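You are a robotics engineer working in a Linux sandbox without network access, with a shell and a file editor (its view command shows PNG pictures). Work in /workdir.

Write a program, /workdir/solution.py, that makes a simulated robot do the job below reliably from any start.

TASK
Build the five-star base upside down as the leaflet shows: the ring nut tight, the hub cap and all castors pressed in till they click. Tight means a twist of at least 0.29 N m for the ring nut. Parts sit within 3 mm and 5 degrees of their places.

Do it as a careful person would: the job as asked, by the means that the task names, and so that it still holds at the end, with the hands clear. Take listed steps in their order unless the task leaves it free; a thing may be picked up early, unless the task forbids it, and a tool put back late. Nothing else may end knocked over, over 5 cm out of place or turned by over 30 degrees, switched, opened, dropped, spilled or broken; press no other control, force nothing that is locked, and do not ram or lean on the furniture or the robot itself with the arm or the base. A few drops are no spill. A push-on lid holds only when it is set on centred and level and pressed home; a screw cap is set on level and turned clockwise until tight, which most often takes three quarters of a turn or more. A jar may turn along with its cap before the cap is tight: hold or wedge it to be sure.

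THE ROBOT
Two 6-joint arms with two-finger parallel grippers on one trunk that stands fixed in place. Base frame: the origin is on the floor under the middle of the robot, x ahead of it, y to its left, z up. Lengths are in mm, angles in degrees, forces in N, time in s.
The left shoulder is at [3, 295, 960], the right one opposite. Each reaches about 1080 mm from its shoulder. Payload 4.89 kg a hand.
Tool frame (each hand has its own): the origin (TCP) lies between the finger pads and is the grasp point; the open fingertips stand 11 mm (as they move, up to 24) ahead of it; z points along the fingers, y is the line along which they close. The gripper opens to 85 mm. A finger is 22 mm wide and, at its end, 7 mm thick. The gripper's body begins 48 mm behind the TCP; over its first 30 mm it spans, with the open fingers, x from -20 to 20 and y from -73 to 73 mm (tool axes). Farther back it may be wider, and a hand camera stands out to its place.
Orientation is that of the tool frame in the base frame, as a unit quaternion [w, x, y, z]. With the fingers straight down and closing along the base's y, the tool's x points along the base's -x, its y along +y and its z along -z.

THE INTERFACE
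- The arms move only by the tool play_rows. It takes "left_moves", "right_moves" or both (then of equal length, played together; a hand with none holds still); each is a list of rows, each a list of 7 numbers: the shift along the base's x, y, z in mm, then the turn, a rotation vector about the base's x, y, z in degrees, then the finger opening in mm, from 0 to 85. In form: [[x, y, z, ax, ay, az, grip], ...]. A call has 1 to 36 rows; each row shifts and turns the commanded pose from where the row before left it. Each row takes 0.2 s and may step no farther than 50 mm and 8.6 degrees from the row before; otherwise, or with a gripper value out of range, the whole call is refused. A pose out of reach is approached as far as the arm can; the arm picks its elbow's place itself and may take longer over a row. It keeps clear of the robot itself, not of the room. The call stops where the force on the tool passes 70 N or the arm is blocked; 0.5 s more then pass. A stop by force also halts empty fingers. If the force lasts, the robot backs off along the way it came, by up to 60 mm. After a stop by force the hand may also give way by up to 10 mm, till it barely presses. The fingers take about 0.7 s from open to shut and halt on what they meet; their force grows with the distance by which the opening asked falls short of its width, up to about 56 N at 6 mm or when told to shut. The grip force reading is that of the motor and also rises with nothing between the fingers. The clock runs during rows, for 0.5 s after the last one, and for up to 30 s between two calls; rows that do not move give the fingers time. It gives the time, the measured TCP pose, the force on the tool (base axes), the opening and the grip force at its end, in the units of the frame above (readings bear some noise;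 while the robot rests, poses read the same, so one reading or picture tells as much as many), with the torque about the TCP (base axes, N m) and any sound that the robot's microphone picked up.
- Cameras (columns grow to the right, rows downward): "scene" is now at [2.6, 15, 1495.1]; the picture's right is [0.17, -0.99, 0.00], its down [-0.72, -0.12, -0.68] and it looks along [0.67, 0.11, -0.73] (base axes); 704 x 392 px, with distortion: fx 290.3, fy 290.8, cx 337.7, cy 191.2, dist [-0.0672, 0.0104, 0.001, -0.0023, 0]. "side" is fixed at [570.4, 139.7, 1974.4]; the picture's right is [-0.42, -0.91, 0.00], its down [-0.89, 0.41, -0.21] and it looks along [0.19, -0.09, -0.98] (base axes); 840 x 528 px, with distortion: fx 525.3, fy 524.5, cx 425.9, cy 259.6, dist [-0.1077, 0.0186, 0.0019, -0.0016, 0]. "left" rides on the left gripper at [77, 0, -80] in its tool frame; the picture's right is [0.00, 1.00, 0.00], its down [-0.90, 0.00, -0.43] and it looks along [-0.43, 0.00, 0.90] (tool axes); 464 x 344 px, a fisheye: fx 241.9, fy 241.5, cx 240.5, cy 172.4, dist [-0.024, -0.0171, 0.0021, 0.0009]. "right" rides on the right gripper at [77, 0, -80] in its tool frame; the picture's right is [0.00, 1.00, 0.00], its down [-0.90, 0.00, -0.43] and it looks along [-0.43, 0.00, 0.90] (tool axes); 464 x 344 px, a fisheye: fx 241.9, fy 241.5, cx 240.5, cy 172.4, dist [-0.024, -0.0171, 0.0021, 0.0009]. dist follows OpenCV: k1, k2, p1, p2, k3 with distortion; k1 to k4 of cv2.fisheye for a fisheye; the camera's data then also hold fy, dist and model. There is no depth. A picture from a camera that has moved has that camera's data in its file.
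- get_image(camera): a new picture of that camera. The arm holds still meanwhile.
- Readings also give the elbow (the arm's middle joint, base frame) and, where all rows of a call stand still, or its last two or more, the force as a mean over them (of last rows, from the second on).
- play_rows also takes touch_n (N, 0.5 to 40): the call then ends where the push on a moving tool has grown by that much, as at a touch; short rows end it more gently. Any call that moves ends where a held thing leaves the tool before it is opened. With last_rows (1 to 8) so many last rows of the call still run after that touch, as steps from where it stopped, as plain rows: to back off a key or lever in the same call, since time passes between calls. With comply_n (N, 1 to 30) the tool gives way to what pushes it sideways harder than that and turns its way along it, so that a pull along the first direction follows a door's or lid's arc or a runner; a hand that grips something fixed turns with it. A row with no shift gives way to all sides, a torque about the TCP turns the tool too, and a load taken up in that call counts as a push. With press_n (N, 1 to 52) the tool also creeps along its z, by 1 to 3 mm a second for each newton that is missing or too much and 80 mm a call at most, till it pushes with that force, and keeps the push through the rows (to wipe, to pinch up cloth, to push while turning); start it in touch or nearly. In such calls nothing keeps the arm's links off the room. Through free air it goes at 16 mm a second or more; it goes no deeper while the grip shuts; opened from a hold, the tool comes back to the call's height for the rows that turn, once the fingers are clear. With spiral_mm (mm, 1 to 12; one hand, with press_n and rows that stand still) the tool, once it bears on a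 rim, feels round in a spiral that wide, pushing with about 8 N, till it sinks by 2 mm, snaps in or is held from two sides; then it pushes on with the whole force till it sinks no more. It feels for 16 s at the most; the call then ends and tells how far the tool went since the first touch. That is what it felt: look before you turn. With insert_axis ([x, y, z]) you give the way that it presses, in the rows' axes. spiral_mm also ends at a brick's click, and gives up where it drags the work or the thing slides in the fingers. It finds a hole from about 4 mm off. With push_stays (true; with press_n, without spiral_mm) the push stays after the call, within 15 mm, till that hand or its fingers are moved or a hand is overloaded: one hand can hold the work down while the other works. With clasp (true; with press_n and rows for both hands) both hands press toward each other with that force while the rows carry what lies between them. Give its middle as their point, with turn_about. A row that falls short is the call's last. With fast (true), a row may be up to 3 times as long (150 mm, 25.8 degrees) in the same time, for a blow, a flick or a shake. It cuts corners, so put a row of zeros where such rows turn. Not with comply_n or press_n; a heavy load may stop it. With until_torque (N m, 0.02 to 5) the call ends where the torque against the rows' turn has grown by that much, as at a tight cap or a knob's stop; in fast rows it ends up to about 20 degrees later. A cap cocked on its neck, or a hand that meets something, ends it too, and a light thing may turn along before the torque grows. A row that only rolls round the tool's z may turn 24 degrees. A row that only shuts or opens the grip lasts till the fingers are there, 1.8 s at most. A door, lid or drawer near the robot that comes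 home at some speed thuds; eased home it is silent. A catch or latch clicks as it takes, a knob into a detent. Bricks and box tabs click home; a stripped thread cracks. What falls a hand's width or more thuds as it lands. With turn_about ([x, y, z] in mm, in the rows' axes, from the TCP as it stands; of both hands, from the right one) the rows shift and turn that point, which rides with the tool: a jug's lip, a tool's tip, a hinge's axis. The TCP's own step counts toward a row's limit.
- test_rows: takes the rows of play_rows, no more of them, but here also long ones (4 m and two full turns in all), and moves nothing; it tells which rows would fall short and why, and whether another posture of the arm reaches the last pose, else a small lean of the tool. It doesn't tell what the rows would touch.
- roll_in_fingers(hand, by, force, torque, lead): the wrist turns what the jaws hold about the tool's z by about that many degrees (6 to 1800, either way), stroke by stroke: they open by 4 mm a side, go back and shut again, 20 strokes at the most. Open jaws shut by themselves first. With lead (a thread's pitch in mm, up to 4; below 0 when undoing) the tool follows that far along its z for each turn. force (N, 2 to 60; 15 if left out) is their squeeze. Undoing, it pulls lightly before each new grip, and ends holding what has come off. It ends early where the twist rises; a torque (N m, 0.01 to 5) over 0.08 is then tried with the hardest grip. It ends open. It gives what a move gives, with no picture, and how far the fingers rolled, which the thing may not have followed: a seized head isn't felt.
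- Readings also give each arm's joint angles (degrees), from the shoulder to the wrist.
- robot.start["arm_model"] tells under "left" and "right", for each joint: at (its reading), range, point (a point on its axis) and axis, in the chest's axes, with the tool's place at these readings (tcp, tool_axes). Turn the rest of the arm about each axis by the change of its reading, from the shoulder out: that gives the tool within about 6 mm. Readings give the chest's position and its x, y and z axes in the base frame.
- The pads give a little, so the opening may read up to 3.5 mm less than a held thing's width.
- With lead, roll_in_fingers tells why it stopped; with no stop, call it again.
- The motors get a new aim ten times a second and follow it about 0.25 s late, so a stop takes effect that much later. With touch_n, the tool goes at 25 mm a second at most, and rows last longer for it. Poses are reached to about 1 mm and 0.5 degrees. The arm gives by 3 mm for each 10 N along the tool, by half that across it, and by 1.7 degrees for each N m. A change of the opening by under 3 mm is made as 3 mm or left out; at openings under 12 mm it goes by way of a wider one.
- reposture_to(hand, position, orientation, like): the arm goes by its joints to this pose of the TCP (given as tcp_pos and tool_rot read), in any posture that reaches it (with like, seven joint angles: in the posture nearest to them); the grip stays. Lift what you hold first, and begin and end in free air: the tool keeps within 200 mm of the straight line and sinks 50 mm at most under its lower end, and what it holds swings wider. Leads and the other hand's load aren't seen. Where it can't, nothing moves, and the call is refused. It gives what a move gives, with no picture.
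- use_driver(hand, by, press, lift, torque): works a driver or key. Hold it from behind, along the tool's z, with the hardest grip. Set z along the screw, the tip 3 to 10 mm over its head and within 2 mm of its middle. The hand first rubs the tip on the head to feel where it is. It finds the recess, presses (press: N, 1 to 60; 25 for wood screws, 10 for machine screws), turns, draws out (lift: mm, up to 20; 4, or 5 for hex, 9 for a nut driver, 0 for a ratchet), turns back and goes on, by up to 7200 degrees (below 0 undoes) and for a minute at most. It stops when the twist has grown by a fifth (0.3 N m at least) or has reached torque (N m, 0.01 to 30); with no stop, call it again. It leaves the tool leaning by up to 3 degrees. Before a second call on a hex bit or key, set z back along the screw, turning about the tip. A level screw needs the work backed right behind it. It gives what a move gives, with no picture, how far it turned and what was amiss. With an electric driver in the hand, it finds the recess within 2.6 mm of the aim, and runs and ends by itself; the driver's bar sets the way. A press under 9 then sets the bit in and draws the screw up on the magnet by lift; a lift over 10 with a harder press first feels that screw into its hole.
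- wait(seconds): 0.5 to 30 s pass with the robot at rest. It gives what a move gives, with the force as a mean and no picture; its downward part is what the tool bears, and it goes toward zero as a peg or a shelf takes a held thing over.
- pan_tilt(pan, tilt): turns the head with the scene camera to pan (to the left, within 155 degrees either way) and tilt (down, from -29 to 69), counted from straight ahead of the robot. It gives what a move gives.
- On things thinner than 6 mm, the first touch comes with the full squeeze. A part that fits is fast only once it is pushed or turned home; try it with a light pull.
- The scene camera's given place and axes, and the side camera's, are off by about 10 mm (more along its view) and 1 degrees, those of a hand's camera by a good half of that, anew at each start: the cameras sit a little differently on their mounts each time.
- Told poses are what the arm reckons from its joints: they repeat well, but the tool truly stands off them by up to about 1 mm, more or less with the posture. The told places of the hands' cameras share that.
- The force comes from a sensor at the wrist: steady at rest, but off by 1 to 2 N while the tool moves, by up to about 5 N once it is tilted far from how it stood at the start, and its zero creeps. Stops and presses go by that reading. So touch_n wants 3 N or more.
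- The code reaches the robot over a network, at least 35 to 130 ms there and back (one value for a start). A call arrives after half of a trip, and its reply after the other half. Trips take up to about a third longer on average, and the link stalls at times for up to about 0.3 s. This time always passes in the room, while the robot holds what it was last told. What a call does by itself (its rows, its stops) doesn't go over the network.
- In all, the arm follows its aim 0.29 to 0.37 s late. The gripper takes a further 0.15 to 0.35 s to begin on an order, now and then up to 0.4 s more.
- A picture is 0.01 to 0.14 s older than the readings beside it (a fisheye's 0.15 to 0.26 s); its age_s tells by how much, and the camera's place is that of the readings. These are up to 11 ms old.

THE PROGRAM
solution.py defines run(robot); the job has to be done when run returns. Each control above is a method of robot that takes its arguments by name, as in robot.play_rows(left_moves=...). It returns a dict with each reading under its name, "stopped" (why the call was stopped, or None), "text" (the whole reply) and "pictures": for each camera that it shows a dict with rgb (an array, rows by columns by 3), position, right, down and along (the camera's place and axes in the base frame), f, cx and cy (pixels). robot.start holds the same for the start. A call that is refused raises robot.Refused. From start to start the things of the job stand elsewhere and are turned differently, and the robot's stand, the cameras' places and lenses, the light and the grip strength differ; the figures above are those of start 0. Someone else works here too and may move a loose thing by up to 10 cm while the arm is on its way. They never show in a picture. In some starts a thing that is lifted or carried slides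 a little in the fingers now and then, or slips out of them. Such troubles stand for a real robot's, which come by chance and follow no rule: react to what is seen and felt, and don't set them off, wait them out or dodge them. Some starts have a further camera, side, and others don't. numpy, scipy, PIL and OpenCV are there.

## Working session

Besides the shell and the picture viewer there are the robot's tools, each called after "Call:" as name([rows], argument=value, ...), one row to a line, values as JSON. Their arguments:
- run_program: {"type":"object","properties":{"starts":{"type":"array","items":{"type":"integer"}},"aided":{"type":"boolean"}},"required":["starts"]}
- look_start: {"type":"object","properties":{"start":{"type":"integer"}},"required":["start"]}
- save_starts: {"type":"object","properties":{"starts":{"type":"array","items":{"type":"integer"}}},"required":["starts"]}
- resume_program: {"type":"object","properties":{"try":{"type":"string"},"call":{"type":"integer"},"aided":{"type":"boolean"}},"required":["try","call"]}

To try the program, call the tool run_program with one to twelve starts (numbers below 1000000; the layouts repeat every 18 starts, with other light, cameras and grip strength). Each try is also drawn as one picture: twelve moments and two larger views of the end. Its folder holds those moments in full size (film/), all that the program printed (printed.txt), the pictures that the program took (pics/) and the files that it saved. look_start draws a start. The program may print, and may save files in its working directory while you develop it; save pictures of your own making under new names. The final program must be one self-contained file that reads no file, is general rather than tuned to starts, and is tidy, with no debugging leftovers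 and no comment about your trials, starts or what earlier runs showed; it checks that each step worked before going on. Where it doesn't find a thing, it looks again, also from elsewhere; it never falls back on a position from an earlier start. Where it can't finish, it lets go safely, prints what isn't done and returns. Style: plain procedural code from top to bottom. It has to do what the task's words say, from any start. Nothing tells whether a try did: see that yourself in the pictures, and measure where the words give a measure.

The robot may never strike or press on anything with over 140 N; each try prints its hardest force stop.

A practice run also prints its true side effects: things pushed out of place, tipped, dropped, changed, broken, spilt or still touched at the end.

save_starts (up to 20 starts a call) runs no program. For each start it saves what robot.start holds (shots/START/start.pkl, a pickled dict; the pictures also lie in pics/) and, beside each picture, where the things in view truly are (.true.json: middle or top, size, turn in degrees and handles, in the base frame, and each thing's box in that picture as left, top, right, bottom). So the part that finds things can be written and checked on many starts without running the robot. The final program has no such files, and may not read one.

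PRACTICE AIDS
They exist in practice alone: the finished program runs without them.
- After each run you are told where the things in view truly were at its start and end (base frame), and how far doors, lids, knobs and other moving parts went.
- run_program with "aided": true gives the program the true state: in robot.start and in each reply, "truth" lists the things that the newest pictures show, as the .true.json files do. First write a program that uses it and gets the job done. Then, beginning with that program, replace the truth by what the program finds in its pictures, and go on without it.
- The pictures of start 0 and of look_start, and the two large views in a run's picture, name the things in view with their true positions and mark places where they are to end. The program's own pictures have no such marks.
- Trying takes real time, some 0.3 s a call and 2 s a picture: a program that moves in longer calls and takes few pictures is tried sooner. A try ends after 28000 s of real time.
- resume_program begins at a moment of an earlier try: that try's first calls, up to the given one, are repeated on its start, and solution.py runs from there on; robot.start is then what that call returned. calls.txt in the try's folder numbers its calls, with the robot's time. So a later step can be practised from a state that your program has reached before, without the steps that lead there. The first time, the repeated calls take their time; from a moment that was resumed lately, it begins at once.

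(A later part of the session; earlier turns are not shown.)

```bash
cd /workdir; ls runs/029_start91 runs/029_start91/film; cat > tmp/m029.py <<'E'
import numpy as np
D={
91:((731,198,-81),[(637,103,-135),(752,331,81),(793,79,-63),(863,219,9),(611,258,153)],[(767,423),(836,-4),(527,300),(570,36),(956,234)]),
92:((774,176,-87),[(670,91,-141),(809,305,75),(821,50,-70),(908,182,3),(661,249,147)],[(1002,187),(833,396),(583,300),(597,32),(854,-38)]),
93:((689,268,-90),[(582,349,142),(579,191,-145),(731,396,72),(728,141,-73),(822,266,-1)],[(761,485),(756,51),(502,138),(916,264),(507,406)]),
94:((799,301,-93),[(688,227,-146),(694,384,142),(933,295,-2),(835,172,-74),(846,426,70)],[(609,175),(620,442),(860,81),(879,514),(1027,292)]),
95:((694,266,-82),[(575,328,153),(597,173,-136),(717,398,80),(752,145,-65),(827,284,8)],[(733,491),(529,109),(792,59),(920,297),(492,371)]),
96:((767,196,-77),[(642,246,158),(680,93,-130),(777,330,86),(837,81,-58),(897,227,13)],[(987,249),(555,282),(784,423),(619,21),(886,1)]),
97:((774,266,-91),[(665,188,-144),(816,394,72),(815,138,-72),(666,345,144),(909,264,-1)],[(845,483),(843,48),(590,401),(1003,263),(589,133)]),
98:((697,266,-87),[(584,337,148),(593,181,-140),(730,396,76),(747,141,-69),(831,272,2)],[(504,387),(521,121),(753,487),(781,54),(925,275)]),
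99:((796,209,-78),[(674,263,156),(707,109,-132),(810,342,84),(864,93,-59),(927,237,12)],[(913,12),(820,436),(644,39),(587,300),(1019,257)]),
100:((706,257,-72),[(578,295,164),(627,149,-127),(704,391,91),(784,148,-55),(834,299,18)],[(923,328),(839,71),(703,485),(488,321),(570,74)]),
101:((824,184,-85),[(708,253,149),(957,197,5),(722,96,-139),(853,315,77),(876,61,-67)],[(627,302),(913,-25),(874,407),(652,34),(1051,205)]),
102:((803,291,-85),[(688,360,149),(703,203,-139),(834,422,77),(858,169,-65),(937,304,6)],[(1030,314),(632,141),(855,513),(608,409),(897,84)]),
}
for s,(h,L,B) in D.items():
    out=[];ang=[];tan=[]
    for x,y,t in L:
        a=np.degrees(np.arctan2(y-h[1],x-h[0])); k=np.round((a-h[2]-90)/72); sp=np.radians(h[2]+90+72*k)
        e=np.array([x-h[0],y-h[1]])-134*np.array([np.cos(sp),np.sin(sp)])
        out.append(np.hypot(*e)); ang.append((t-np.degrees(sp)+180)%360-180); tan.append(-e[0]*np.sin(sp)+e[1]*np.cos(sp))
    print(s,'mm',np.round(out,1),'tang',np.round(tan,1),'deg',np.round(ang))
E
python3 tmp/m029.py
```

```text
runs/029_start91:
calls.txt
film
film.png
pics
printed.txt
solution.py

runs/029_start91/film:
00_0s.png
01_27s.png
02_86s.png
03_113s.png
04_167s.png
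05_213s.png
06_303s.png
07_380s.png
08_525s.png
09_667s.png
10_877s.png
11_967s.png
91 mm [0.8 0.7 1.2 0.4 1. ] tang [0.7 0.1 1.2 0.1 1. ] deg [0. 0. 0. 0. 0.]
92 mm [0.7 0.5 1.4 1.  0.6] tang [ 0.6 -0.4 -1.3 -1.   0.3] deg [ 0.  0. -1.  0.  0.]
93 mm [2.6 2.4 0.8 2.4 2.2] tang [-2.6 -2.4 -0.4 -2.2 -2. ] deg [-2. -1.  0. -1. -1.]
94 mm [1.7 1.6 1.  1.4 1. ] tang [1.6 1.6 1.  1.4 0.9] deg [1. 1. 1. 1. 1.]
95 mm [1.1 0.6 0.3 0.9 0.7] tang [ 1.1 -0.5  0.3 -0.9 -0.7] deg [ 1.  0.  0. -1.  0.]
96 mm [2.9 2.1 1.8 1.  1. ] tang [2.8 1.9 1.7 0.8 1. ] deg [1. 1. 1. 1. 0.]
97 mm [1.4 2.1 1.8 1.9 1.1] tang [1.4 2.  1.8 1.9 0.4] deg [1. 1. 1. 1. 0.]
98 mm [2.1 0.7 1.8 2.  1. ] tang [ 2.   0.6  1.8  1.9 -1. ] deg [ 1.  1.  1.  0. -1.]
99 mm [0.7 0.8 0.3 1.  0.2] tang [ 0.3  0.8 -0.   0.9  0.2] deg [0. 0. 0. 1. 0.]
100 mm [3.5 0.5 2.  1.  0.8] tang [ 3.4 -0.4  2.  -1.   0.4] deg [ 2. -1.  1. -1.  0.]
101 mm [1.1 1.4 0.9 1.2 0.5] tang [ 0.6  1.4 -0.5  1.2 -0.2] deg [0. 0. 0. 0. 0.]
102 mm [0.1 1.1 1.  3.  1.4] tang [ 0.1  0.8 -0.7  3.   1.3] deg [0. 0. 0. 2. 1.]
```

View /workdir/runs/029_start96/film.png

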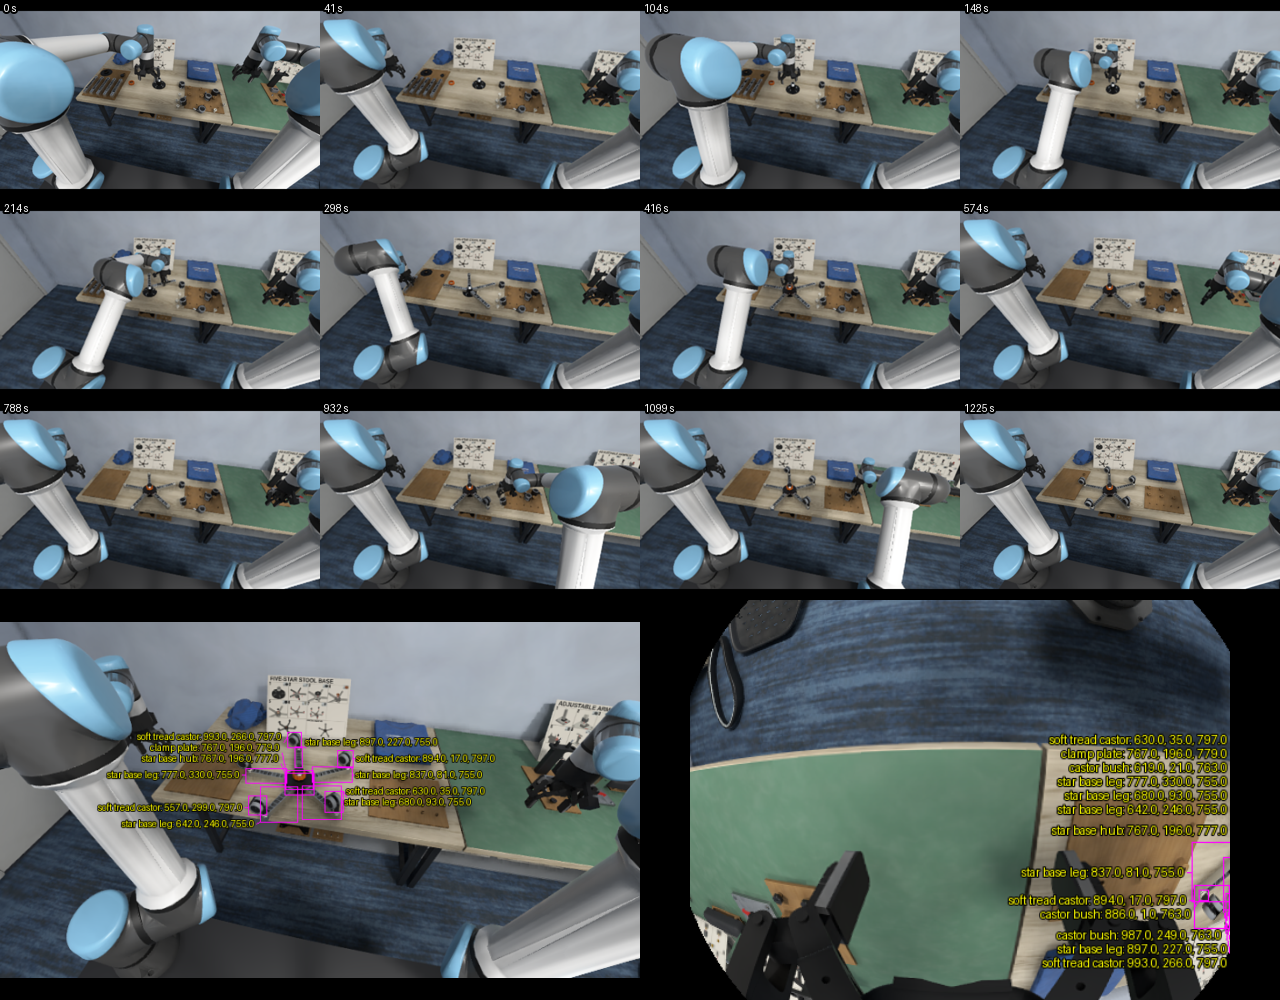

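```bash
cd /workdir; cat src/z_debug.py; cat dev/build.py; ls tmp | tr '\n' ' ' | head -c 3000; tail -5 runs/029_start100/calls.txt; tail -5 runs/029_start102/calls.txt
```

```text
import pickle, time, traceback
np.set_printoptions(suppress=True, precision=1, linewidth=200)
DEBUG = Record(log=None, views=[], t=0)
def trace(*words):
    if DEBUG.log is None: DEBUG.log = open("log.txt", "w")
    print("%6.1f" % DEBUG.t, *words, file=DEBUG.log, flush=True)
def say(it): return '%s %s z%s yaw %.1f' % (it.kind, middle(it).round(1), np.array2string(it.pose[:3, 2], precision=2), heading(it.pose[:3, 0]))
def change(a, b): return 'moved %s %s' % ((b - a)[:3, 3], turn_vector(b[:3, :3] @ a[:3, :3].T))
def trace_reply(hand, moves, options, reply):
    DEBUG.t = reply["t"]; arm = ARMS[hand]
    extra = [l for l in reply["text"].split("\n") if not l.startswith(("left_", "right_", "chest", "head", "t:", "stopped", "left joints", "right joints", "truth"))]
    trace("   .", hand[0], len(moves), *["%s=%s" % (k[:6], v) for k, v in options.items() if k not in ("insert_axis", "fast")], arm.pose[:3, 3], "lean %.0f roll %.0f" % (angle_between(arm.pose[:3, 2], -Z), roll_of(hand, arm.pose)),
          "F", np.array(reply[hand + "_ft_force"]), "Mz", arm.twist, "w", arm.width, (reply["stopped"] or "").split("): ")[-1][:40], " | ".join(extra)[:150])
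def trace_view(view):
    record = dict(vars(view), maps=None, rgb=cv2.imencode(".png", view.rgb)[1], gripper=(view.gripper.pose, ARMS[view.hand].width), mount=dict(MOUNT), wood=dict(WOOD),
                  parts=[(p.kind, p.pose, p.fitted, any(p is a.load for a in ARMS.values())) for p in SCENE.parts], boards=[(b.kind, b.pose) for b in SCENE.boards])
    with open("views.pkl", "ab") as f: pickle.dump(record, f)
    DEBUG.views.append(0); trace("   view", len(DEBUG.views) - 1, view.hand)
DEBUG.mishaps = Counter()
def trace_mishap(mishap, step):
    trace("MISHAP", mishap, "|", step.name); DEBUG.mishaps[step.name] += "injected" not in str(mishap)
    if DEBUG.mishaps[step.name] > 5:
        if not INJECT or step.kind not in ("bush", "castor", "cap"): raise KeyError("debug abort")
        print("GIVEN UP", step.name); trace("GIVEN UP", step.name); DEBUG.mishaps.clear()
        for kind in {step.kind, "castor"} if step.kind == "bush" else {step.kind}: COUNTS[kind] -= 1
    if DEBUG.t > 2600: raise KeyError("debug abort")
INJECT = 0
if INJECT == 3:
    GRIPS["leg"] += grips_round((100, 0, 9), 2.5, 29, (0, 25, -25), (0, 180), 9, frame((0, 0, 14.9)))
    def roll_to(item, want):
        heights = height_maps(surroundings(item)); rests = stopovers(item.kind, heights)
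        rests = rests[[want(r[0, 0]) for r in rests]]
        costs = grip_costs(item.kind, rests, heights) + grip_costs(item.kind, item.pose[None], heights)[:, None, None]
        h, r, t, s, g = np.unravel_index(np.argmin(costs), costs.shape); hand, grip = HANDS[h], GRIPS[item.kind][g]; arm = ARMS[hand]
        trace("roll", hand, costs.min(), g, say(item))
        if not np.isfinite(costs.min()): return
        grasp(hand, item.pose @ grip.pose, grip); arm.load, arm.hold = item, inverse(arm.pose) @ item.pose
        lay_down(hand, rests[r, t, s]); trace("expected", say(item))
        if not inspect(hand, item, DOWN, 0.6): inspect(hand, item, DOWN, 0.33)
    def build():
        global handiest
        try: get_bearings()
        except RuntimeError: get_bearings()
        def attempt(f):
            try: f()
            except RuntimeError as e: trace("MISHAP", e); recover("leg")
        for _ in range(3):
            if not parts("hub", True): attempt(lambda: advance("hub"))
        leg = min(parts("leg"), key=lambda p: middle(p)[1])
        attempt(lambda: inspect("left", leg, DOWN, 0.6))
        attempt(lambda: roll_to(leg, lambda p: abs(p[2, 1]) > 0.9))
        attempt(lambda: roll_to(leg, lambda p: p[2, 2] < -0.9))
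        plain = handiest
        handiest = lambda items, goals: plain([min(items, key=lambda p: middle(p)[1])], goals)
        for _ in range(5):
            if not parts("leg", True): attempt(lambda: advance("leg"))
if INJECT == 4:
    def build():
        try: get_bearings()
        except RuntimeError: get_bearings()
        for item in parts("castor") * 2:
            try:
                if not any(item is p for p in SCENE.parts): continue
                hand = nearest_hand(middle(item))
                for rnd in range(2):
                    heights = height_maps(surroundings(item)); rests = stopovers("castor", heights)
                    costs = grip_costs("castor", rests, heights) + grip_costs("castor", item.pose[None], heights)[:, None, None]
                    costs[..., :102] = np.inf; costs[..., 114:] = np.inf
                    h, r, t, s, g = np.unravel_index(np.argmin(costs), costs.shape); hand, grip = HANDS[h], GRIPS["castor"][g]; arm = ARMS[hand]
                    trace("test", hand, costs.min(), g, say(item))
                    if not np.isfinite(costs.min()): break
                    if not rnd: inspect(hand, item, (item.pose @ grip.pose)[:3, :3], 0.45)
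                if not np.isfinite(costs.min()): continue
                grasp(hand, item.pose @ grip.pose, grip); arm.load, arm.hold = item, inverse(arm.pose) @ item.pose; arm.origins = [thing("castor", item.pose)]
                trace("gripped", arm.width)
                lay_down(hand, rests[r, t, s]); trace("expected", say(item))
                inspect(hand, item, arm.pose[:3, :3], 0.45)
            except RuntimeError as e: trace("MISHAP", e); recover("castor")
if INJECT == 5:
    def build():
        try: get_bearings()
        except RuntimeError: get_bearings()
        def shift_to(item, want, doubt):
            for rnd in range(2):
                heights = height_maps(surroundings(item)); rests = stopovers("castor", heights)
                rests = rests[[want(r[0, 0]) for r in rests]]
                costs = grip_costs("castor", rests, heights) + grip_costs("castor", item.pose[None], heights)[:, None, None]
                h, r, t, s, g = np.unravel_index(np.argmin(costs), costs.shape); hand, grip = HANDS[h], GRIPS["castor"][g]; arm = ARMS[hand]
                trace("test", hand, round(costs.min(), 1), g, say(item))
                if not np.isfinite(costs.min()): return False
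                if not rnd: inspect(hand, item, (item.pose @ grip.pose)[:3, :3], 0.45)
            grasp(hand, item.pose @ grip.pose, grip); arm.load, arm.hold = item, inverse(arm.pose) @ item.pose; arm.origins = [thing("castor", item.pose)]
            trace("gripped", arm.width)
            lay_down(hand, rests[r, t, s]); trace("expected", say(item))
            return True
        for item in parts("castor")[:4]:
            try:
                if not any(item is p for p in SCENE.parts): continue
                for _ in range(2):
                    if shift_to(item, lambda p: p[2, 0] < -0.9, 0.45): shift_to(item, lambda p: abs(p[2, 1]) > 0.9, 0.45)
                inspect(nearest_hand(middle(item)), item, DOWN, 0.45)
            except RuntimeError as e: trace("MISHAP", e); recover("castor")
if INJECT in (1, 2):
    plain_play, plain_grasp, plain_site = play, grasp, building_site
    DEBUG.fresh, DEBUG.drops, DEBUG.rng, DEBUG.moved = False, Counter(), np.random.default_rng(), False
    def grasp(hand, tool, grip):
        plain_grasp(hand, tool, grip); DEBUG.fresh = True
    def building_site(hub):
        site = plain_site(hub)
        if not DEBUG.moved and not hub.fitted and INJECT > 1: site = shifted(site, np.array([45, -65, 0]))
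        return site
    def play(hand, moves, **options):
        arm = ARMS[hand]
        if arm.load and DEBUG.fresh and options.get("fast"):
            DEBUG.fresh, kind = False, arm.load.kind; key = (kind, len(parts(kind, True)))
            if DEBUG.rng.random() < (0 if DEBUG.drops[key] else dict(hub=0.3, leg=0.45, plate=0.9, nut=0.9, cap=0.7, bush=0.45, castor=0.45)[kind]):
                DEBUG.drops[key] += 1; k = int(DEBUG.rng.integers(2, min(len(moves) - 2, 11) + 1)); wide = min(arm.wide + 10, 85)
                lost, arm.load, arm.opening = arm.load, None, wide; forget(lost); trace("DROP", kind, k, len(moves))
                plain_play(hand, [m if i < k else m[:6] + [float(wide)] for i, m in enumerate(moves)][:min(k + 4, len(moves) - 3)] + still(hand, 2), **options)
                raise RuntimeError(f"injected drop of the {kind}")
        return plain_play(hand, moves, **options)
    def tighten():
        align_legs(); SCENE.twist = 1
plain_run = run
def run(robot):
    try: plain_run(robot)
    except Exception:
        trace(traceback.format_exc()); print(traceback.format_exc()[-600:])
    for p in SCENE.parts: trace("end", p.fitted, say(p))
    print("t", DEBUG.t)
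import glob,sys,re
final='final' in sys.argv
out=[]
for f in sorted(glob.glob('/workdir/src/*.py')):
    if final and 'z_debug' in f: continue
    s=open(f).read()
    if final: s=''.join(l for l in s.splitlines(True) if not l.rstrip().endswith('#DBG'))
    for a in sys.argv:
        if a.startswith('inject'): s=s.replace('INJECT = 0','INJECT = '+a[6:])
    out.append(s.strip('\n'))
open(sys.argv[-1] if sys.argv[-1].endswith('.py') and len(sys.argv)>1 else '/workdir/solution.py','w').write('\n\n\n'.join(out)+'\n')
a.txt a_new.py b.txt c1.py c2.py c3.py c4.py c5.py c6.py c7.py c8.py cal.pkl cal005.pkl d0.txt d1.txt drops0.pkl drops1.pkl drops10.pkl drops11.pkl drops12.pkl drops13.pkl drops14.pkl drops15.pkl drops2.pkl drops3.pkl drops4.pkl drops5.pkl drops6.pkl drops7.pkl drops8.pkl drops9.pkl e1.py e2.py e3.py e4.py e5.py e6.py ends.png final.py final_v20.py final_v21.py ims0.pkl ims6.pkl ims8.pkl l1.py m0.png m0.txt m029.py m1.png m10.txt m2.png m3.txt m8.txt mock0 mock1 mock10 mock12 mock2 mock3 mock4 mock7 mock8 mont.py o1 o1.txt o2 o2.txt old1 oldparts p1 p2 parts0.pkl parts1.pkl parts10.pkl parts11.pkl parts12.pkl parts13.pkl parts14.pkl parts15.pkl parts2.pkl parts3.pkl parts4.pkl parts5.pkl parts6.pkl parts7.pkl parts8.pkl parts9.pkl prof s1.py s2.py src_v12 src_v13 src_v14 src_v15 src_v16 src_v17 src_v18 src_v19 src_v20 sub.py t1.py t10.py t11.py t12.py t2.py t20.py t21.py t22.py t23.py t3.py t30.py t31.py t32.py t33.py t34.py t35.py t4.py t5.py t6.py t7.py t8.py t9.py tr.py u1.py u10.py u11.py u2.py u3.py u4.py u5.py u6.py u7.py u8.py u9.py v.png v1.py v2.py v3.py v4.py v5.py w1.py w2.py w3.py x1.py x10.py x11.py x12.py x13.py x14.py x15.py x16.py x2.py x3.py x4.py x5.py x6.py x7.py x8.py x9.py y1.py y2.py y3.py y4.py 408 921.5 s play_rows
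409 924.3 s play_rows
410 924.4 s get_image
411 928.2 s play_rows
412 929.9 s play_rows
442 965.0 s play_rows
443 967.7 s play_rows
444 967.8 s get_image
445 970.6 s play_rows
446 972.2 s play_rows
```

```bash
cd /workdir; python3 - <<'E'
from PIL import Image, ImageDraw
import glob
ims=[]
for s in range(91,103):
    f=sorted(glob.glob(f'runs/029_start{s}/film/*.png'))[-1]
    im=Image.open(f).convert('RGB'); print(s,f,im.size)
    w,h=im.size
    c=im.crop((int(w*.25),int(h*.15),int(w*.72),int(h*.72))).resize((480,325),Image.LANCZOS)
    ImageDraw.Draw(c).text((4,4),str(s),fill=(255,255,0))
    ims.append(c)
M=Image.new('RGB',(480*3,325*4))
for i,c in enumerate(ims): M.paste(c,((i%3)*480,(i//3)*325))
M.save('tmp/ends029.png')
E
```

```text
91 runs/029_start91/film/11_967s.png (640, 400)
92 runs/029_start92/film/11_924s.png (640, 400)
93 runs/029_start93/film/11_964s.png (640, 400)
94 runs/029_start94/film/11_957s.png (640, 400)
95 runs/029_start95/film/11_892s.png (640, 400)
96 runs/029_start96/film/11_1225s.png (640, 400)
97 runs/029_start97/film/11_1070s.png (640, 400)
98 runs/029_start98/film/11_1096s.png (640, 400)
99 runs/029_start99/film/11_1024s.png (640, 400)
100 runs/029_start100/film/11_930s.png (640, 400)
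101 runs/029_start101/film/11_1105s.png (640, 400)
102 runs/029_start102/film/11_972s.png (640, 400)
```

View /workdir/tmp/ends029.png

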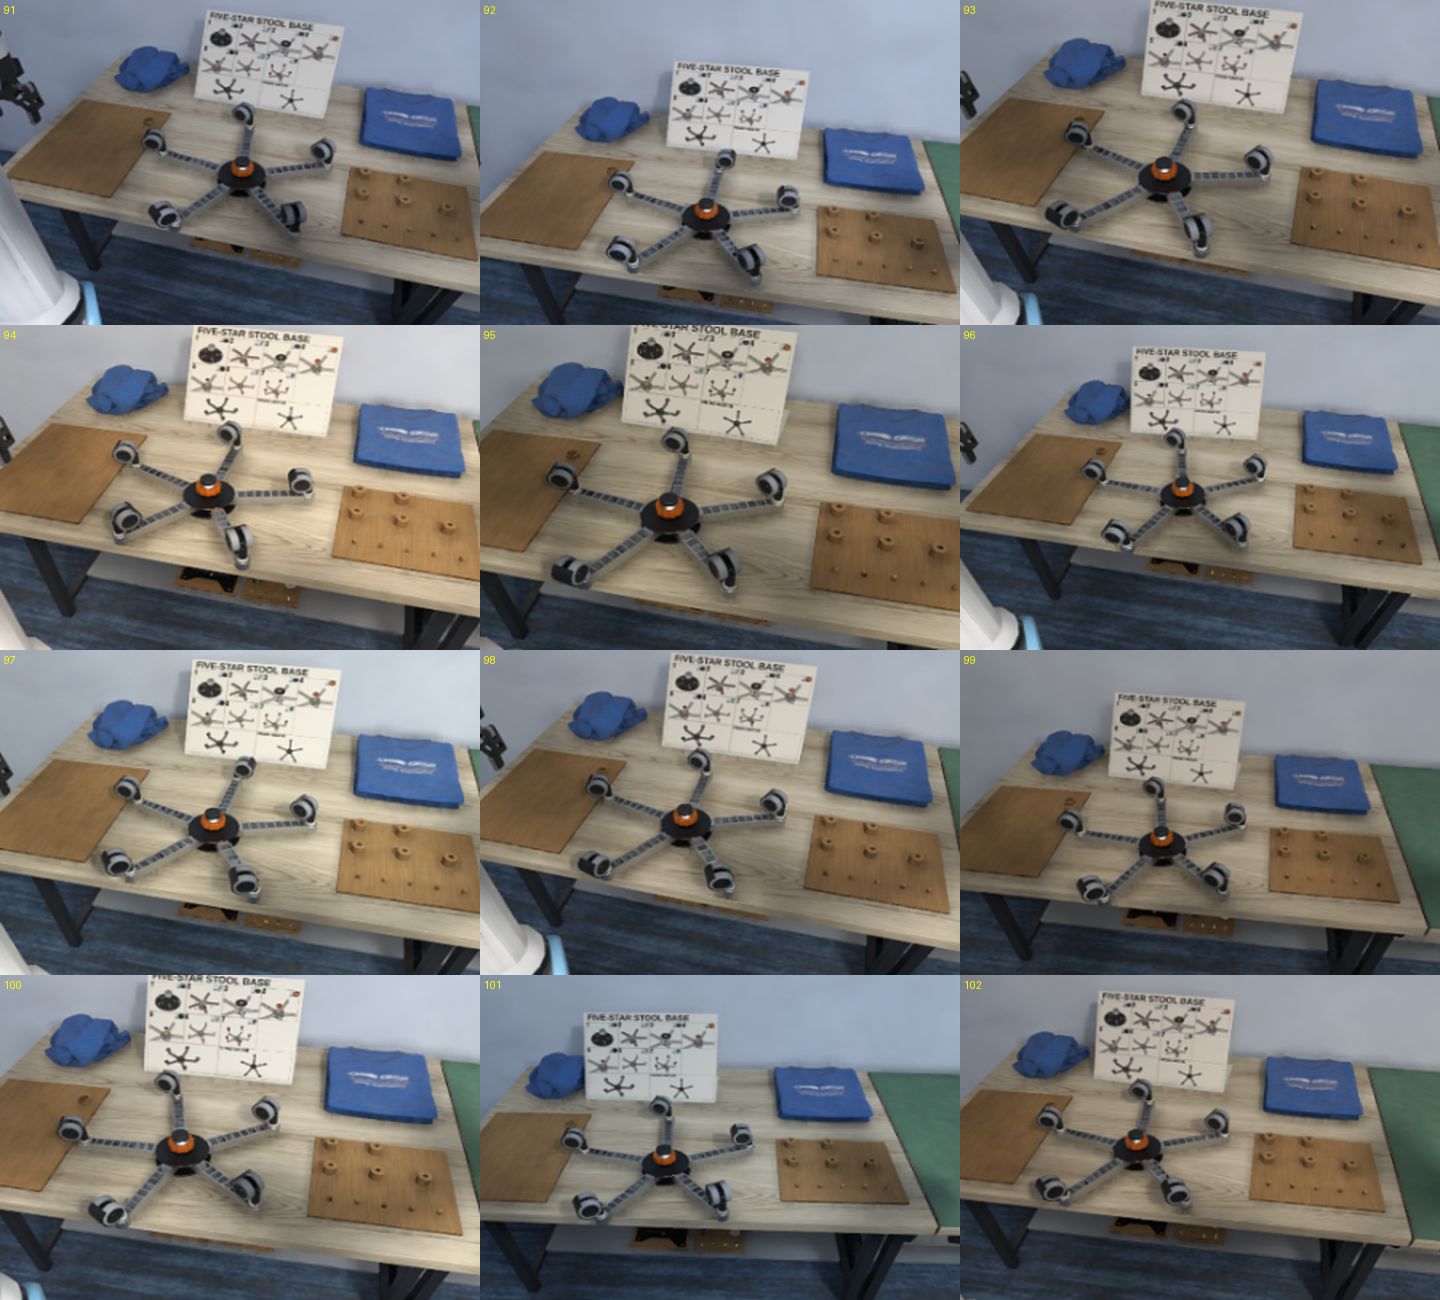

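```bash
cd /workdir; d=$(ls -d runs/028_* | head -1); echo $d; ls $d; awk '/^import pickle/{f=1} f' $d/solution.py | tail -60; ls -t tmp/*.py | head -8
```

```text
runs/028_start67
calls.txt
film
film.png
log.txt
pics
printed.txt
solution.py
views.pkl
                lost, arm.load, arm.opening = arm.load, None, wide; forget(lost); trace("DROP", kind, k, len(moves))
                plain_play(hand, [m if i < k else m[:6] + [float(wide)] for i, m in enumerate(moves)][:min(k + 4, len(moves) - 3)] + still(hand, 2), **options)
                raise RuntimeError(f"injected drop of the {kind}")
        return plain_play(hand, moves, **options)
    def tighten():
        align_legs(); SCENE.tight = True
plain_run = run
def run(robot):
    try: plain_run(robot)
    except Exception:
        trace(traceback.format_exc()); print(traceback.format_exc()[-600:])
    for p in SCENE.parts: trace("end", p.fitted, say(p))
    print("t", DEBUG.t)
def truth_raw(tag):
    T = ROBOT.link.get_image(camera="scene").get("truth", [])
    trace("TRUTH", tag, "|", *["%s %.0f,%.0f:%.0f" % (t["name"][-3:], *t["centre"][:2], t["yaw"]) for t in T if "star" in t["name"]])
def variant():
    T = ROBOT.link.start["truth"]; h = [t for t in T if "hub" in t["name"]][0]
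    return {(869, 142): "A", (852, 80): "A", (918, 152): "A", (812, 127): "B", (873, 182): "B", (813, 196): "B"}.get(tuple(int(x) for x in h["centre"][:2]), "C")
plain_advance = advance
def advance(kind):
    plain_advance(kind); truth_raw(kind)
def tighten():
    V = variant(); trace("VARIANT", V)
    align_legs()
    hub, nut = parts("hub")[0], parts("nut")[0]
    place = hub.pose[:3, 3] + (50.5 + fingertip(55)) * Z
    hand = nearest_hand(place); arm = ARMS[hand]
    for k in range(6):
        grasp(hand, tool_at(hand, place, -Z, 156), Record(width=55, opening=70))
        if V == "A" or k < 3:
            snug = roll_nut(hand, 8.5, 36, press_n=8, until_torque=0.18)
        else:
            snug = roll_nut(hand, 8.5, 16, press_n=8, until_torque=0.18)
            if not snug:
                play(hand, still(hand, 3), press_n=16)
                snug = roll_nut(hand, 1.5, 108, press_n=16, until_torque=0.18)
        truth_raw("stroke %d" % k); twist = 0
        for force in ((20, 20, 20, 25, 30, 35, 40) if V != "C" else (30, 30, 30, 30, 30, 35, 40)) if snug else ():
            roll_nut(hand, 0.75, 2, press_n=force)
            play(hand, still(hand, 3), press_n=force)
            twist = max(twist, arm.twist - arm.idle_twist)
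            truth_raw("twist %.2f" % twist)
            if twist > (1.45 if V == "C" else 1.8) * TIGHT: break
        release(hand)
        trace("stroke", snug, round(twist, 2))
        if twist > 1.2 * TIGHT: break
    nut.pose = hub.pose @ frame(47.6 * Z)
    views = [view for yaw in (-35, 35) for view in look_at(hand, middle(hub), turn(Z, yaw) @ DOWN, 300)]
    follow_base(views); truth_raw("after")
    leg = min(parts("leg"), key=lambda p: length(middle(p) - SHOULDERS[hand]))
    grips = grips_round((150, 0, 22), 9, 26, LEANS[:5], (0, 180), pose=leg.pose, room=24)
    cost, hand, grip = cheapest_grip(grips, height_maps(surroundings(leg))); arm = ARMS[hand]
    grasp(hand, grip.pose, grip); start = arm.pose; last = start
    for k in range(21):
        goal = turned(start, turn(Z, 0.8 + 0.11 * k), hub.pose[:3, 3])
        note(ROBOT.link.play_rows(**{hand + "_moves": rows(hand, last, goal, 5)})); last = goal
        truth_raw("vernier %d" % k)
    release(hand)
    raise KeyError("end of test")
tmp/m029.py
tmp/final_v21.py
tmp/y4.py
tmp/y3.py
tmp/y2.py
tmp/y1.py
tmp/final_v20.py
tmp/x16.py
```

```bash
cd /workdir; cat src/e_moving.py
```

```text
# ------------------------------------------------------------------------------------ moving

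ROBOT = Record(link=None, clicks=0, misses=0)
# For each arm: its readings, the opening asked for, the one with which it lets go, what it holds
# and the pose of that in the tool frame.
ARMS = {hand: Record(pose=None, width=85, twist=0, opening=85, wide=85, load=None, hold=None)
        for hand in HANDS}
PARKS = {"left": frame((560, 640, 1000), DOWN), "right": frame((560, -560, 1000), DOWN)}


def note(reply):
    """Keeps the readings of a reply, and moves what a hand holds along with it."""
    for hand, arm in ARMS.items():
        w, *axis = reply[hand + "_tool_rot"]
        angle = 2 * np.degrees(np.arctan2(length(np.array(axis)), w))
        arm.pose = frame(reply[hand + "_tcp_pos"], turn(unit(np.array(axis)), angle))
        arm.width, arm.twist = reply[hand + "_gripper_width"], reply[hand + "_moment"][2]
        if arm.load:
            arm.load.pose = arm.pose @ arm.hold
    heard = [line for line in reply.get("text", "").splitlines() if line.startswith("heard")]
    ROBOT.clicks += any("snap" in line or "click" in line for line in heard)


def rows(hand, start, end, stride, angle=8):
    """Equal rows from one pose to another, with the hand's opening."""
    step = np.r_[end[:3, 3] - start[:3, 3], turn_vector(end[:3, :3] @ start[:3, :3].T)]
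    count = int(np.ceil(max(length(step[:3]) / stride, length(step[3:]) / angle) - 0.002))
    return [[*map(float, step / max(count, 1)), float(ARMS[hand].opening)]] * count


def still(hand, count):
    return [[0, 0, 0, 0, 0, 0, float(ARMS[hand].opening)]] * count


def play(hand, moves, **options):
    """Plays rows with one hand; gives why they were stopped, if they were."""
    arm, stopped = ARMS[hand], None
    while moves and not stopped:
        reply = ROBOT.link.play_rows(**{hand + "_moves": moves[:36]}, **options)
        note(reply)
        trace_reply(hand, moves[:36], options, reply)  #DBG
        moves, stopped = moves[36:], reply["stopped"]
    if arm.load and (arm.width < 8 or "left the tool" in (stopped or "")):
        lost, arm.load = arm.load, None
        forget(lost)
        raise RuntimeError(f"the {lost.kind} slipped out of the fingers")
    return stopped


def set_fingers(hand, opening):
    ARMS[hand].opening = opening
    play(hand, still(hand, 1))


def bulk(hand, opening):
    """Points on the hand and on its load in the tool frame, now and at another opening."""
    arm = ARMS[hand]
    points = hand_points(round(opening or arm.width), round(arm.width))
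    return np.r_[points, apply(arm.hold, skin(arm.load))] if arm.load else points


def lift(hand, height):
    pose = ARMS[hand].pose
    play(hand, rows(hand, pose, within_reach(hand, shifted(pose, height * Z)), 15))


def route(hand, goal, opening):
    """Tool poses from above the hand's pose to above the goal, clear of all that is known."""
    start = ARMS[hand].pose
    shift, bend = (goal - start)[:3, 3], turn_vector(swing(start[:3, 2], goal[:3, 2]))
    roll, last = roll_of(hand, start), roll_of(hand, goal)
    count = int(max(length(shift) / 65, (abs(last - roll) + length(bend)) / 15)) + 1
    way = np.array([tool_at(hand, start[:3, 3] + share * shift, turn(bend, share) @ start[:3, 2],
                            roll + share * (last - roll))
                    for share in np.linspace(0, 1, 2 * count + 1)])
    heights = height_maps(surroundings(ARMS[hand].load), (18, 45))
    if count > 2 and not ARMS[hand].load:       # high enough for parts that aren't known
        heights[18] = np.maximum(heights[18], TOP + 72)
    joints = wrist(hand, way[:, :3, 3], way[:, :3, 2]).joints
    level = way[:, 2, 3] + np.maximum(sunk(heights[18], carried(way, bulk(hand, opening))) + 24,
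                                      np.maximum(sunk(heights[45], joints - 70 * Z), 0))
    level = np.max([level, np.r_[level[1:], 0], np.r_[0, level[:-1]]], axis=0)
    rising, falling = np.maximum.accumulate(level), np.maximum.accumulate(level[::-1])[::-1]
    way[:, 2, 3] = np.minimum(rising, falling)
    return [within_reach(hand, pose) for pose in way[::2]]


def within_reach(hand, pose):
    """The pose, drawn towards the shoulder or moved ahead as far as the arm needs it."""
    arm = wrist(hand, pose[:3, 3], pose[:3, 2])
    inwards = unit((SHOULDERS[hand] - pose[:3, 3]) * (1, 1, 0))
    return shifted(pose, 1.05 * max(arm.stretch - 811, 0) * inwards + max(-arm.room - 15, 0) * X)


def travel(hand, goal, opening=None):
    """Takes the hand up, over what is in its way and down to the goal, the other hand parked."""
    arm, other = ARMS[hand], HANDS[hand == "left"]
    if goal is not PARKS[hand] and length((ARMS[other].pose - PARKS[other])[:3, 3]) > 30:
        travel(other, PARKS[other])
    goal = within_reach(hand, goal)
    way = route(hand, goal, opening)
    moves = rows(hand, arm.pose, way[0], 20 if arm.load else 40) + still(hand, 1)
    arm.opening = opening or arm.opening
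    for start, end in zip(way, way[1:]):
        moves += rows(hand, start, end, *((35, 9) if arm.load else (80, 20)))
    moves += still(hand, 1) + rows(hand, way[-1], goal, 30) + still(hand, 1)
    if play(hand, moves, fast=True) or length((arm.pose - goal)[:3, 3]) > 12:
        raise RuntimeError(f"the {hand} hand was held up on its way")
    if abs(arm.width - arm.opening) > 2 and not arm.load:
        set_fingers(hand, arm.opening)


def feel_down(hand, goal, beyond=0, stride=5, up=Z):
    """Lowers the hand to the goal and so far beyond, or till it touches; gives the height left."""
    arm = ARMS[hand]
    above = shifted(goal, (arm.pose - goal)[2, 3] * up / up[2])
    play(hand, rows(hand, arm.pose, above, 5, 2)
         + rows(hand, above, shifted(goal, -beyond * Z), stride), touch_n=5)
    return (arm.pose - goal)[2, 3]


def hover(hand, tool, opening):
    """Takes the hand to just above all that lies round a tool pose."""
    points = apply(tool, hand_points(opening, opening))
    above = sunk(height_maps(surroundings(), (9,))[9], points) + 6
    travel(hand, shifted(tool, above * Z), opening)


def grasp(hand, tool, grip, leeway=4):
    """Comes down to the tool pose and shuts the fingers on what is there."""
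    arm = ARMS[hand]
    ROBOT.misses += 1
    MISSES.append(tool)
    hover(hand, tool, grip.opening)
    along_pads = Z - tool[2, 1] * tool[:3, 1]
    if all(feel_down(hand, tool, up=along_pads) > 3 for _ in range(2)):
        raise RuntimeError("the fingers met something on their way down")
    arm.wide, arm.idle_twist = grip.opening, arm.twist
    set_fingers(hand, 0)
    if arm.width < 8 or not -2 - leeway < arm.width - grip.width < leeway:
        release(hand)
        raise RuntimeError("the part wasn't between the fingers")
    ROBOT.misses = 0
    MISSES.pop()


def release(hand):
    """Opens the fingers and draws them back."""
    arm = ARMS[hand]
    arm.load = None
    set_fingers(hand, arm.wide)
    play(hand, rows(hand, arm.pose, arm.pose @ frame(-25 * Z), 25))


def look(hand):
    arm = ARMS[hand]
    view = new_view(hand, ROBOT.link.get_image(camera=hand)["pictures"][hand], arm.pose, arm.width)
    trace_view(view)  #DBG
    return view


def look_at(hand, point, like, distance):
    """A view of the point, in a list that is empty if the hand can't take one."""
    pose = viewpoint(hand, point, like, distance)
    if pose is None:
        return []
    travel(hand, pose, None if ARMS[hand].load else 85)
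    return [look(hand)]
```

```bash
cd /workdir; sed -n 335,385p src/d_planning.py; grep -n "def grips_round" -A22 src/*.py; grep -n "def thing" -A8 src/*.py; grep -n "^PIN\|^STAR\|^TOP" src/*.py; grep -n "def surroundings" -A10 src/*.py; grep -n "def height_maps" -A25 src/*.py; cat tmp/y4.py; grep "TRUTH vernier" runs/028_start67/log.txt | head -3
```

```text
    return [p for p in SCENE.parts if p.kind == kind and fitted in (None, p.fitted)]


def forget(item):
    SCENE.parts = [p for p in SCENE.parts if p is not item]


def seats(kind):
    """The places for a kind of part: what carries each, and where on that it lies."""
    if kind == "bush":
        return [(leg, frame((SOCKET, 0, 9.8))) for leg in parts("leg", True)]
    if kind == "castor":
        return [(bush, frame(4.9 * Z)) for bush in parts("bush", True)]
    if kind == "leg":       # a little ahead within its play, as the nut draws the hub round
        return [(hub, frame(spoke @ X * PIN, spoke @ turn(Z, -0.4)))
                for hub in parts("hub") for spoke in STAR]
    return [(hub, frame({"plate": 29.8, "nut": 54, "cap": 62.8}[kind] * Z)) for hub in parts("hub")]


def nearest_seat(kind, pose):
    return min(seats(kind), key=lambda pair: length((pair[0].pose @ pair[1] - pose)[:3, 3]))


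def vacancies(kind):
    """For each place that is still empty, all poses in which a part would fill it."""
    spins = np.eye(4)[None] if kind == "leg" else SPINS @ frame(-STEM * (kind == "castor"))
    return [carrier.pose @ seat @ spins for carrier, seat in seats(kind)
            if all(length(middle(thing(kind, carrier.pose @ seat)) - middle(p)) > 90
                   for p in parts(kind, True))]


def building_site(hub):
    """The pose of the hub that leaves most room for the star and is within easiest reach; once
    it is set down, it stays unless it gains much by a move."""
    heights = height_maps(surroundings(hub, *parts("leg")), (3, 6, 14, 25, 40))
    front, between = SCENE.area[0, 0], np.mean([board.pose[1, 3] for board in SCENE.boards])
    sites = np.array([hub.pose] + [
        frame((front + x, between + y, TOP), turn(Z, heading(hub.pose[:3, 0]) + yaw))
        for x, y, yaw in product(range(130, 320, 10), range(-80, 90, 10), range(-36, 36, 4))])
    beam = np.array([(x, y, 0) for x in (60, 90, 120, 150, 180, 205, 229, 243) for y in (-14, 14)])
    star = carried(sites[:, None], np.array([beam @ spoke.T for spoke in STAR]))
    sockets = carried(sites, np.array([spoke @ X * (PIN + SOCKET) for spoke in STAR]))
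    costs = sum(price * (sunk(heights[margin], star) > 5).sum(1)
                for margin, price in zip(heights, (30, 8, 3, 1.5, 0.5)))
    overhang = front - sockets[..., 0]
    costs += np.sum(ramp(overhang, -15, 15) + 10 * ramp(overhang, 15, 70), 1)
    costs += np.sum(ramp(length((sockets - SHOULDERS["right"])[..., :2]), 880, 1040), 1)
    costs += 8 * ramp(length((sites[:, :3, 3] - SHOULDERS["left"])[:, :2]), 780, 900)
    taken = height_maps(surroundings(*base(), hub), (6,))[6]
    costs[1:] += 100 * (sunk(taken, carried(sites[1:], skin(hub))) > 5)
    if hub.fitted:
src/d_planning.py:134:def grips_round(point, floor, width, leans, yaws=(0,), price=0, pose=np.eye(4), room=11):
src/d_planning.py-135-    """Grips on a point from above, leaning about the line of closing, the pads above the floor."""
src/d_planning.py-136-    grips, height = [], point[2] - floor
src/d_planning.py-137-    for yaw, lean in product(yaws, leans):
src/d_planning.py-138-        rotation, slant = turn(Z, yaw) @ turn(Y, -lean) @ DOWN, np.radians(abs(lean))
src/d_planning.py-139-        inset = min(height / (2 * np.sin(slant) + 1e-9), 11)
src/d_planning.py-140-        depth = min((height - inset * np.sin(slant)) / np.cos(slant), 15.5)
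src/d_planning.py-141-        place = point - rotation @ (np.sign(lean) * (11 - inset), 0, fingertip(width) - depth)
src/d_planning.py-142-        grips.append(Record(pose=pose @ frame(place, rotation), width=width, opening=width + room,
src/d_planning.py-143-                            price=price))
src/d_planning.py-144-    return grips
src/d_planning.py-145-
src/d_planning.py-146-
src/d_planning.py-147-def leg_grips():
src/d_planning.py-148-    """Across the beam from above, best near its middle, and from each other face."""
src/d_planning.py-149-    grips = [grip for x, price in ((88, 0), (62, 1), (120, 3), (165, 6), (15, 6))
src/d_planning.py-150-             for yaw, extra in ((0, 0), (180, 3))
src/d_planning.py-151-             for grip in grips_round((x, 0, 22), 9, round(2 * rail(x)) - 4 * (x < 30), LEANS,
src/d_planning.py-152-                                     (yaw,), price + extra)]
src/d_planning.py-153-    for roll, x in product((90, -90, 180), (100, 60, 140)):
src/d_planning.py-154-        face = frame((0, 0, 14.9), turn(X, roll))
src/d_planning.py-155-        grips += grips_round((x, 0, 9), 2.5, 29, (0, 25, -25), (0, 180), abs(x - 100) / 20, face)
src/d_planning.py-156-    return grips
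src/a_geometry.py:205:def thing(kind, pose, shape=None):
src/a_geometry.py-206-    return Record(kind=kind, pose=pose, shape=shape or SHAPES[kind], fitted=False)
src/a_geometry.py-207-
src/a_geometry.py-208-
src/a_geometry.py-209-def middle(item):
src/a_geometry.py-210-    return apply(item.pose, item.shape.middle)
src/a_geometry.py-211-
src/a_geometry.py-212-
src/a_geometry.py-213-def corners(item):
src/a_geometry.py:160:PIN, SOCKET = 34.4, 194.4   # from the hub's axis to a leg's first hole, and on to its socket
src/a_geometry.py:162:STAR = [turn(Z, 72 * k) for k in range(5)]
src/c_finding.py:3:TOP = 740                                       # the height of the table
src/d_planning.py:92:def surroundings(*without):
src/d_planning.py-93-    return [item for item in SCENE.boards + SCENE.backdrop + SCENE.parts
src/d_planning.py-94-            if not any(item is other for other in without)]
src/d_planning.py-95-
src/d_planning.py-96-
src/d_planning.py-97-def hand_costs(hand, tools, points, heights, rise=70):
src/d_planning.py-98-    """How awkward each tool pose is; endless where the arm can't take it or rise from it."""
src/d_planning.py-99-    costs = np.full(tools.shape[:-2], np.inf)
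src/d_planning.py-100-    able = in_reach(hand, tools) & in_reach(hand, tools, rise)
src/d_planning.py-101-    tools = tools[able]
src/d_planning.py-102-    arm, points = wrist(hand, tools[:, :3, 3], tools[:, :3, 2]), carried(tools, points)
src/d_planning.py:71:def height_maps(things, margins=(1, 2, 5, 9, 45)):
src/d_planning.py-72-    """How high the things stand over each mm of the table, widened by each of the margins."""
src/d_planning.py-73-    heights = {margin: np.full((1000, 1900), TOP, np.uint16) for margin in margins}
src/d_planning.py-74-    for block in sorted(blocks(things), key=lambda points: points[:, 2].max()):
src/d_planning.py-75-        hull = cv2.convexHull(np.round(block[:, 1::-1] - CORNER[::-1]).astype(np.int32))
src/d_planning.py-76-        for margin, image in heights.items():
src/d_planning.py-77-            cv2.fillConvexPoly(image, hull, round(block[:, 2].max()))
src/d_planning.py-78-            cv2.polylines(image, [hull], True, round(block[:, 2].max()), 2 * margin)
src/d_planning.py-79-    return heights
src/d_planning.py-80-
src/d_planning.py-81-
src/d_planning.py-82-def sunk(heights, points):
src/d_planning.py-83-    """How far the lowest of each set of points lies under a height map; below 0 if clear."""
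src/d_planning.py-84-    cells = np.clip(points[..., :2] + 0.5 - CORNER, 0, np.array(heights.shape) - 1).astype(np.int32)
src/d_planning.py-85-    return np.max(heights[cells[..., 0], cells[..., 1]] - points[..., 2], axis=-1)
src/d_planning.py-86-
src/d_planning.py-87-
src/d_planning.py-88-def carried(poses, points):
src/d_planning.py-89-    return points @ np.swapaxes(poses[..., :3, :3], -1, -2) + poses[..., None, :3, 3]
src/d_planning.py-90-
src/d_planning.py-91-
src/d_planning.py-92-def surroundings(*without):
src/d_planning.py-93-    return [item for item in SCENE.boards + SCENE.backdrop + SCENE.parts
src/d_planning.py-94-            if not any(item is other for other in without)]
src/d_planning.py-95-
src/d_planning.py-96-
exec(open('dev/off.py').read())
import re
def parse(l):
    it=re.findall(r'(hub|leg) (-?\d+),(-?\d+):(-?\d+)',l); h=[i for i in it if i[0]=='hub']
    if not h: return None
    h=np.array(h[0][1:],float); legs=np.array([i[1:] for i in it if i[0]=='leg'],float)
    return h,legs
res=[]
for run in sorted(glob.glob('runs/'+sys.argv[1]+'_*')):
    V=views_of(run[5:]); L=open(run+'/log.txt').read().splitlines()
    var=[l.split()[-1] for l in L if 'VARIANT' in l][0]
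    y0=[heading(p[1][:3,0]) for v in V for p in v.parts if p[0]=='hub' and p[2]][0]
    D=[];W=[];seq=[]
    for l in L:
        if 'TRUTH' not in l: continue
        p=parse(l); tag=l.split('TRUTH')[1].split('|')[0].strip()
        if p is None: continue
        h,legs=p
        if 'vernier' in tag and len(legs)==5:
            D.append([wrapped(heading(g[:2]-h[:2])-h[2]-90,72) for g in legs]); W.append([wrapped(g[2]-h[2]-90,72) for g in legs])
        elif 'vernier' not in tag: seq.append((tag,wrapped(h[2]+90-y0,72)))
    D=np.mean(D,0); W=np.mean(W,0)
    k=[i for i,l in enumerate(L) if re.match(r'\s*\S+ leg \d',l)][0]
    idx=[int(l.split()[2]) for l in L[:k] if ' view ' in l][-2:]
    m=[]
    for ids in (idx,[len(V)-2,len(V)-1]):
        restore(V[ids[0]]); views=[V[i] for i in ids]; follow_base(views); hub=parts('hub')[0]
        legs=parts('leg')
        for leg in legs: fit([leg],views,on_table(),FLAT,reaches=(8,4,2))
        c=np.mean([leg.pose[:3,3] for leg in legs],0)
        m.append(np.mean([wrapped(heading(middle(l)-c)-y0,72) for l in legs]))
    flips=[seq[0]]+[b for a,b in zip(seq,seq[1:]) if abs(a[1]-b[1])>0.1]
    tw=[t[6:] for t,_ in seq if 'twist' in t]
    res.append((var,'%s %s off mm %s mean dir %.2f yaw %.2f | legs before %.2f after %.2f hub turned %.2f | %s | %s'%(var,run[9:],np.round(np.radians(D)*134,1),D.mean(),W.mean(),m[0],m[1],m[1]-D.mean(),' '.join('%s:%.2f'%f for f in flips),' '.join(tw))))
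for r in sorted(res): print(r[1])
 407.8 TRUTH vernier 0 | hub 765,164:-80 leg 644,222:155 leg 673,67:-134 leg 782,298:83 leg 829,47:-61 leg 897,189:10
 407.8 TRUTH vernier 1 | hub 765,164:-80 leg 644,222:155 leg 673,67:-133 leg 782,298:83 leg 829,47:-61 leg 897,189:10
 407.8 TRUTH vernier 2 | hub 765,164:-80 leg 644,222:155 leg 673,67:-133 leg 782,298:83 leg 829,47:-61 leg 897,189:10
```

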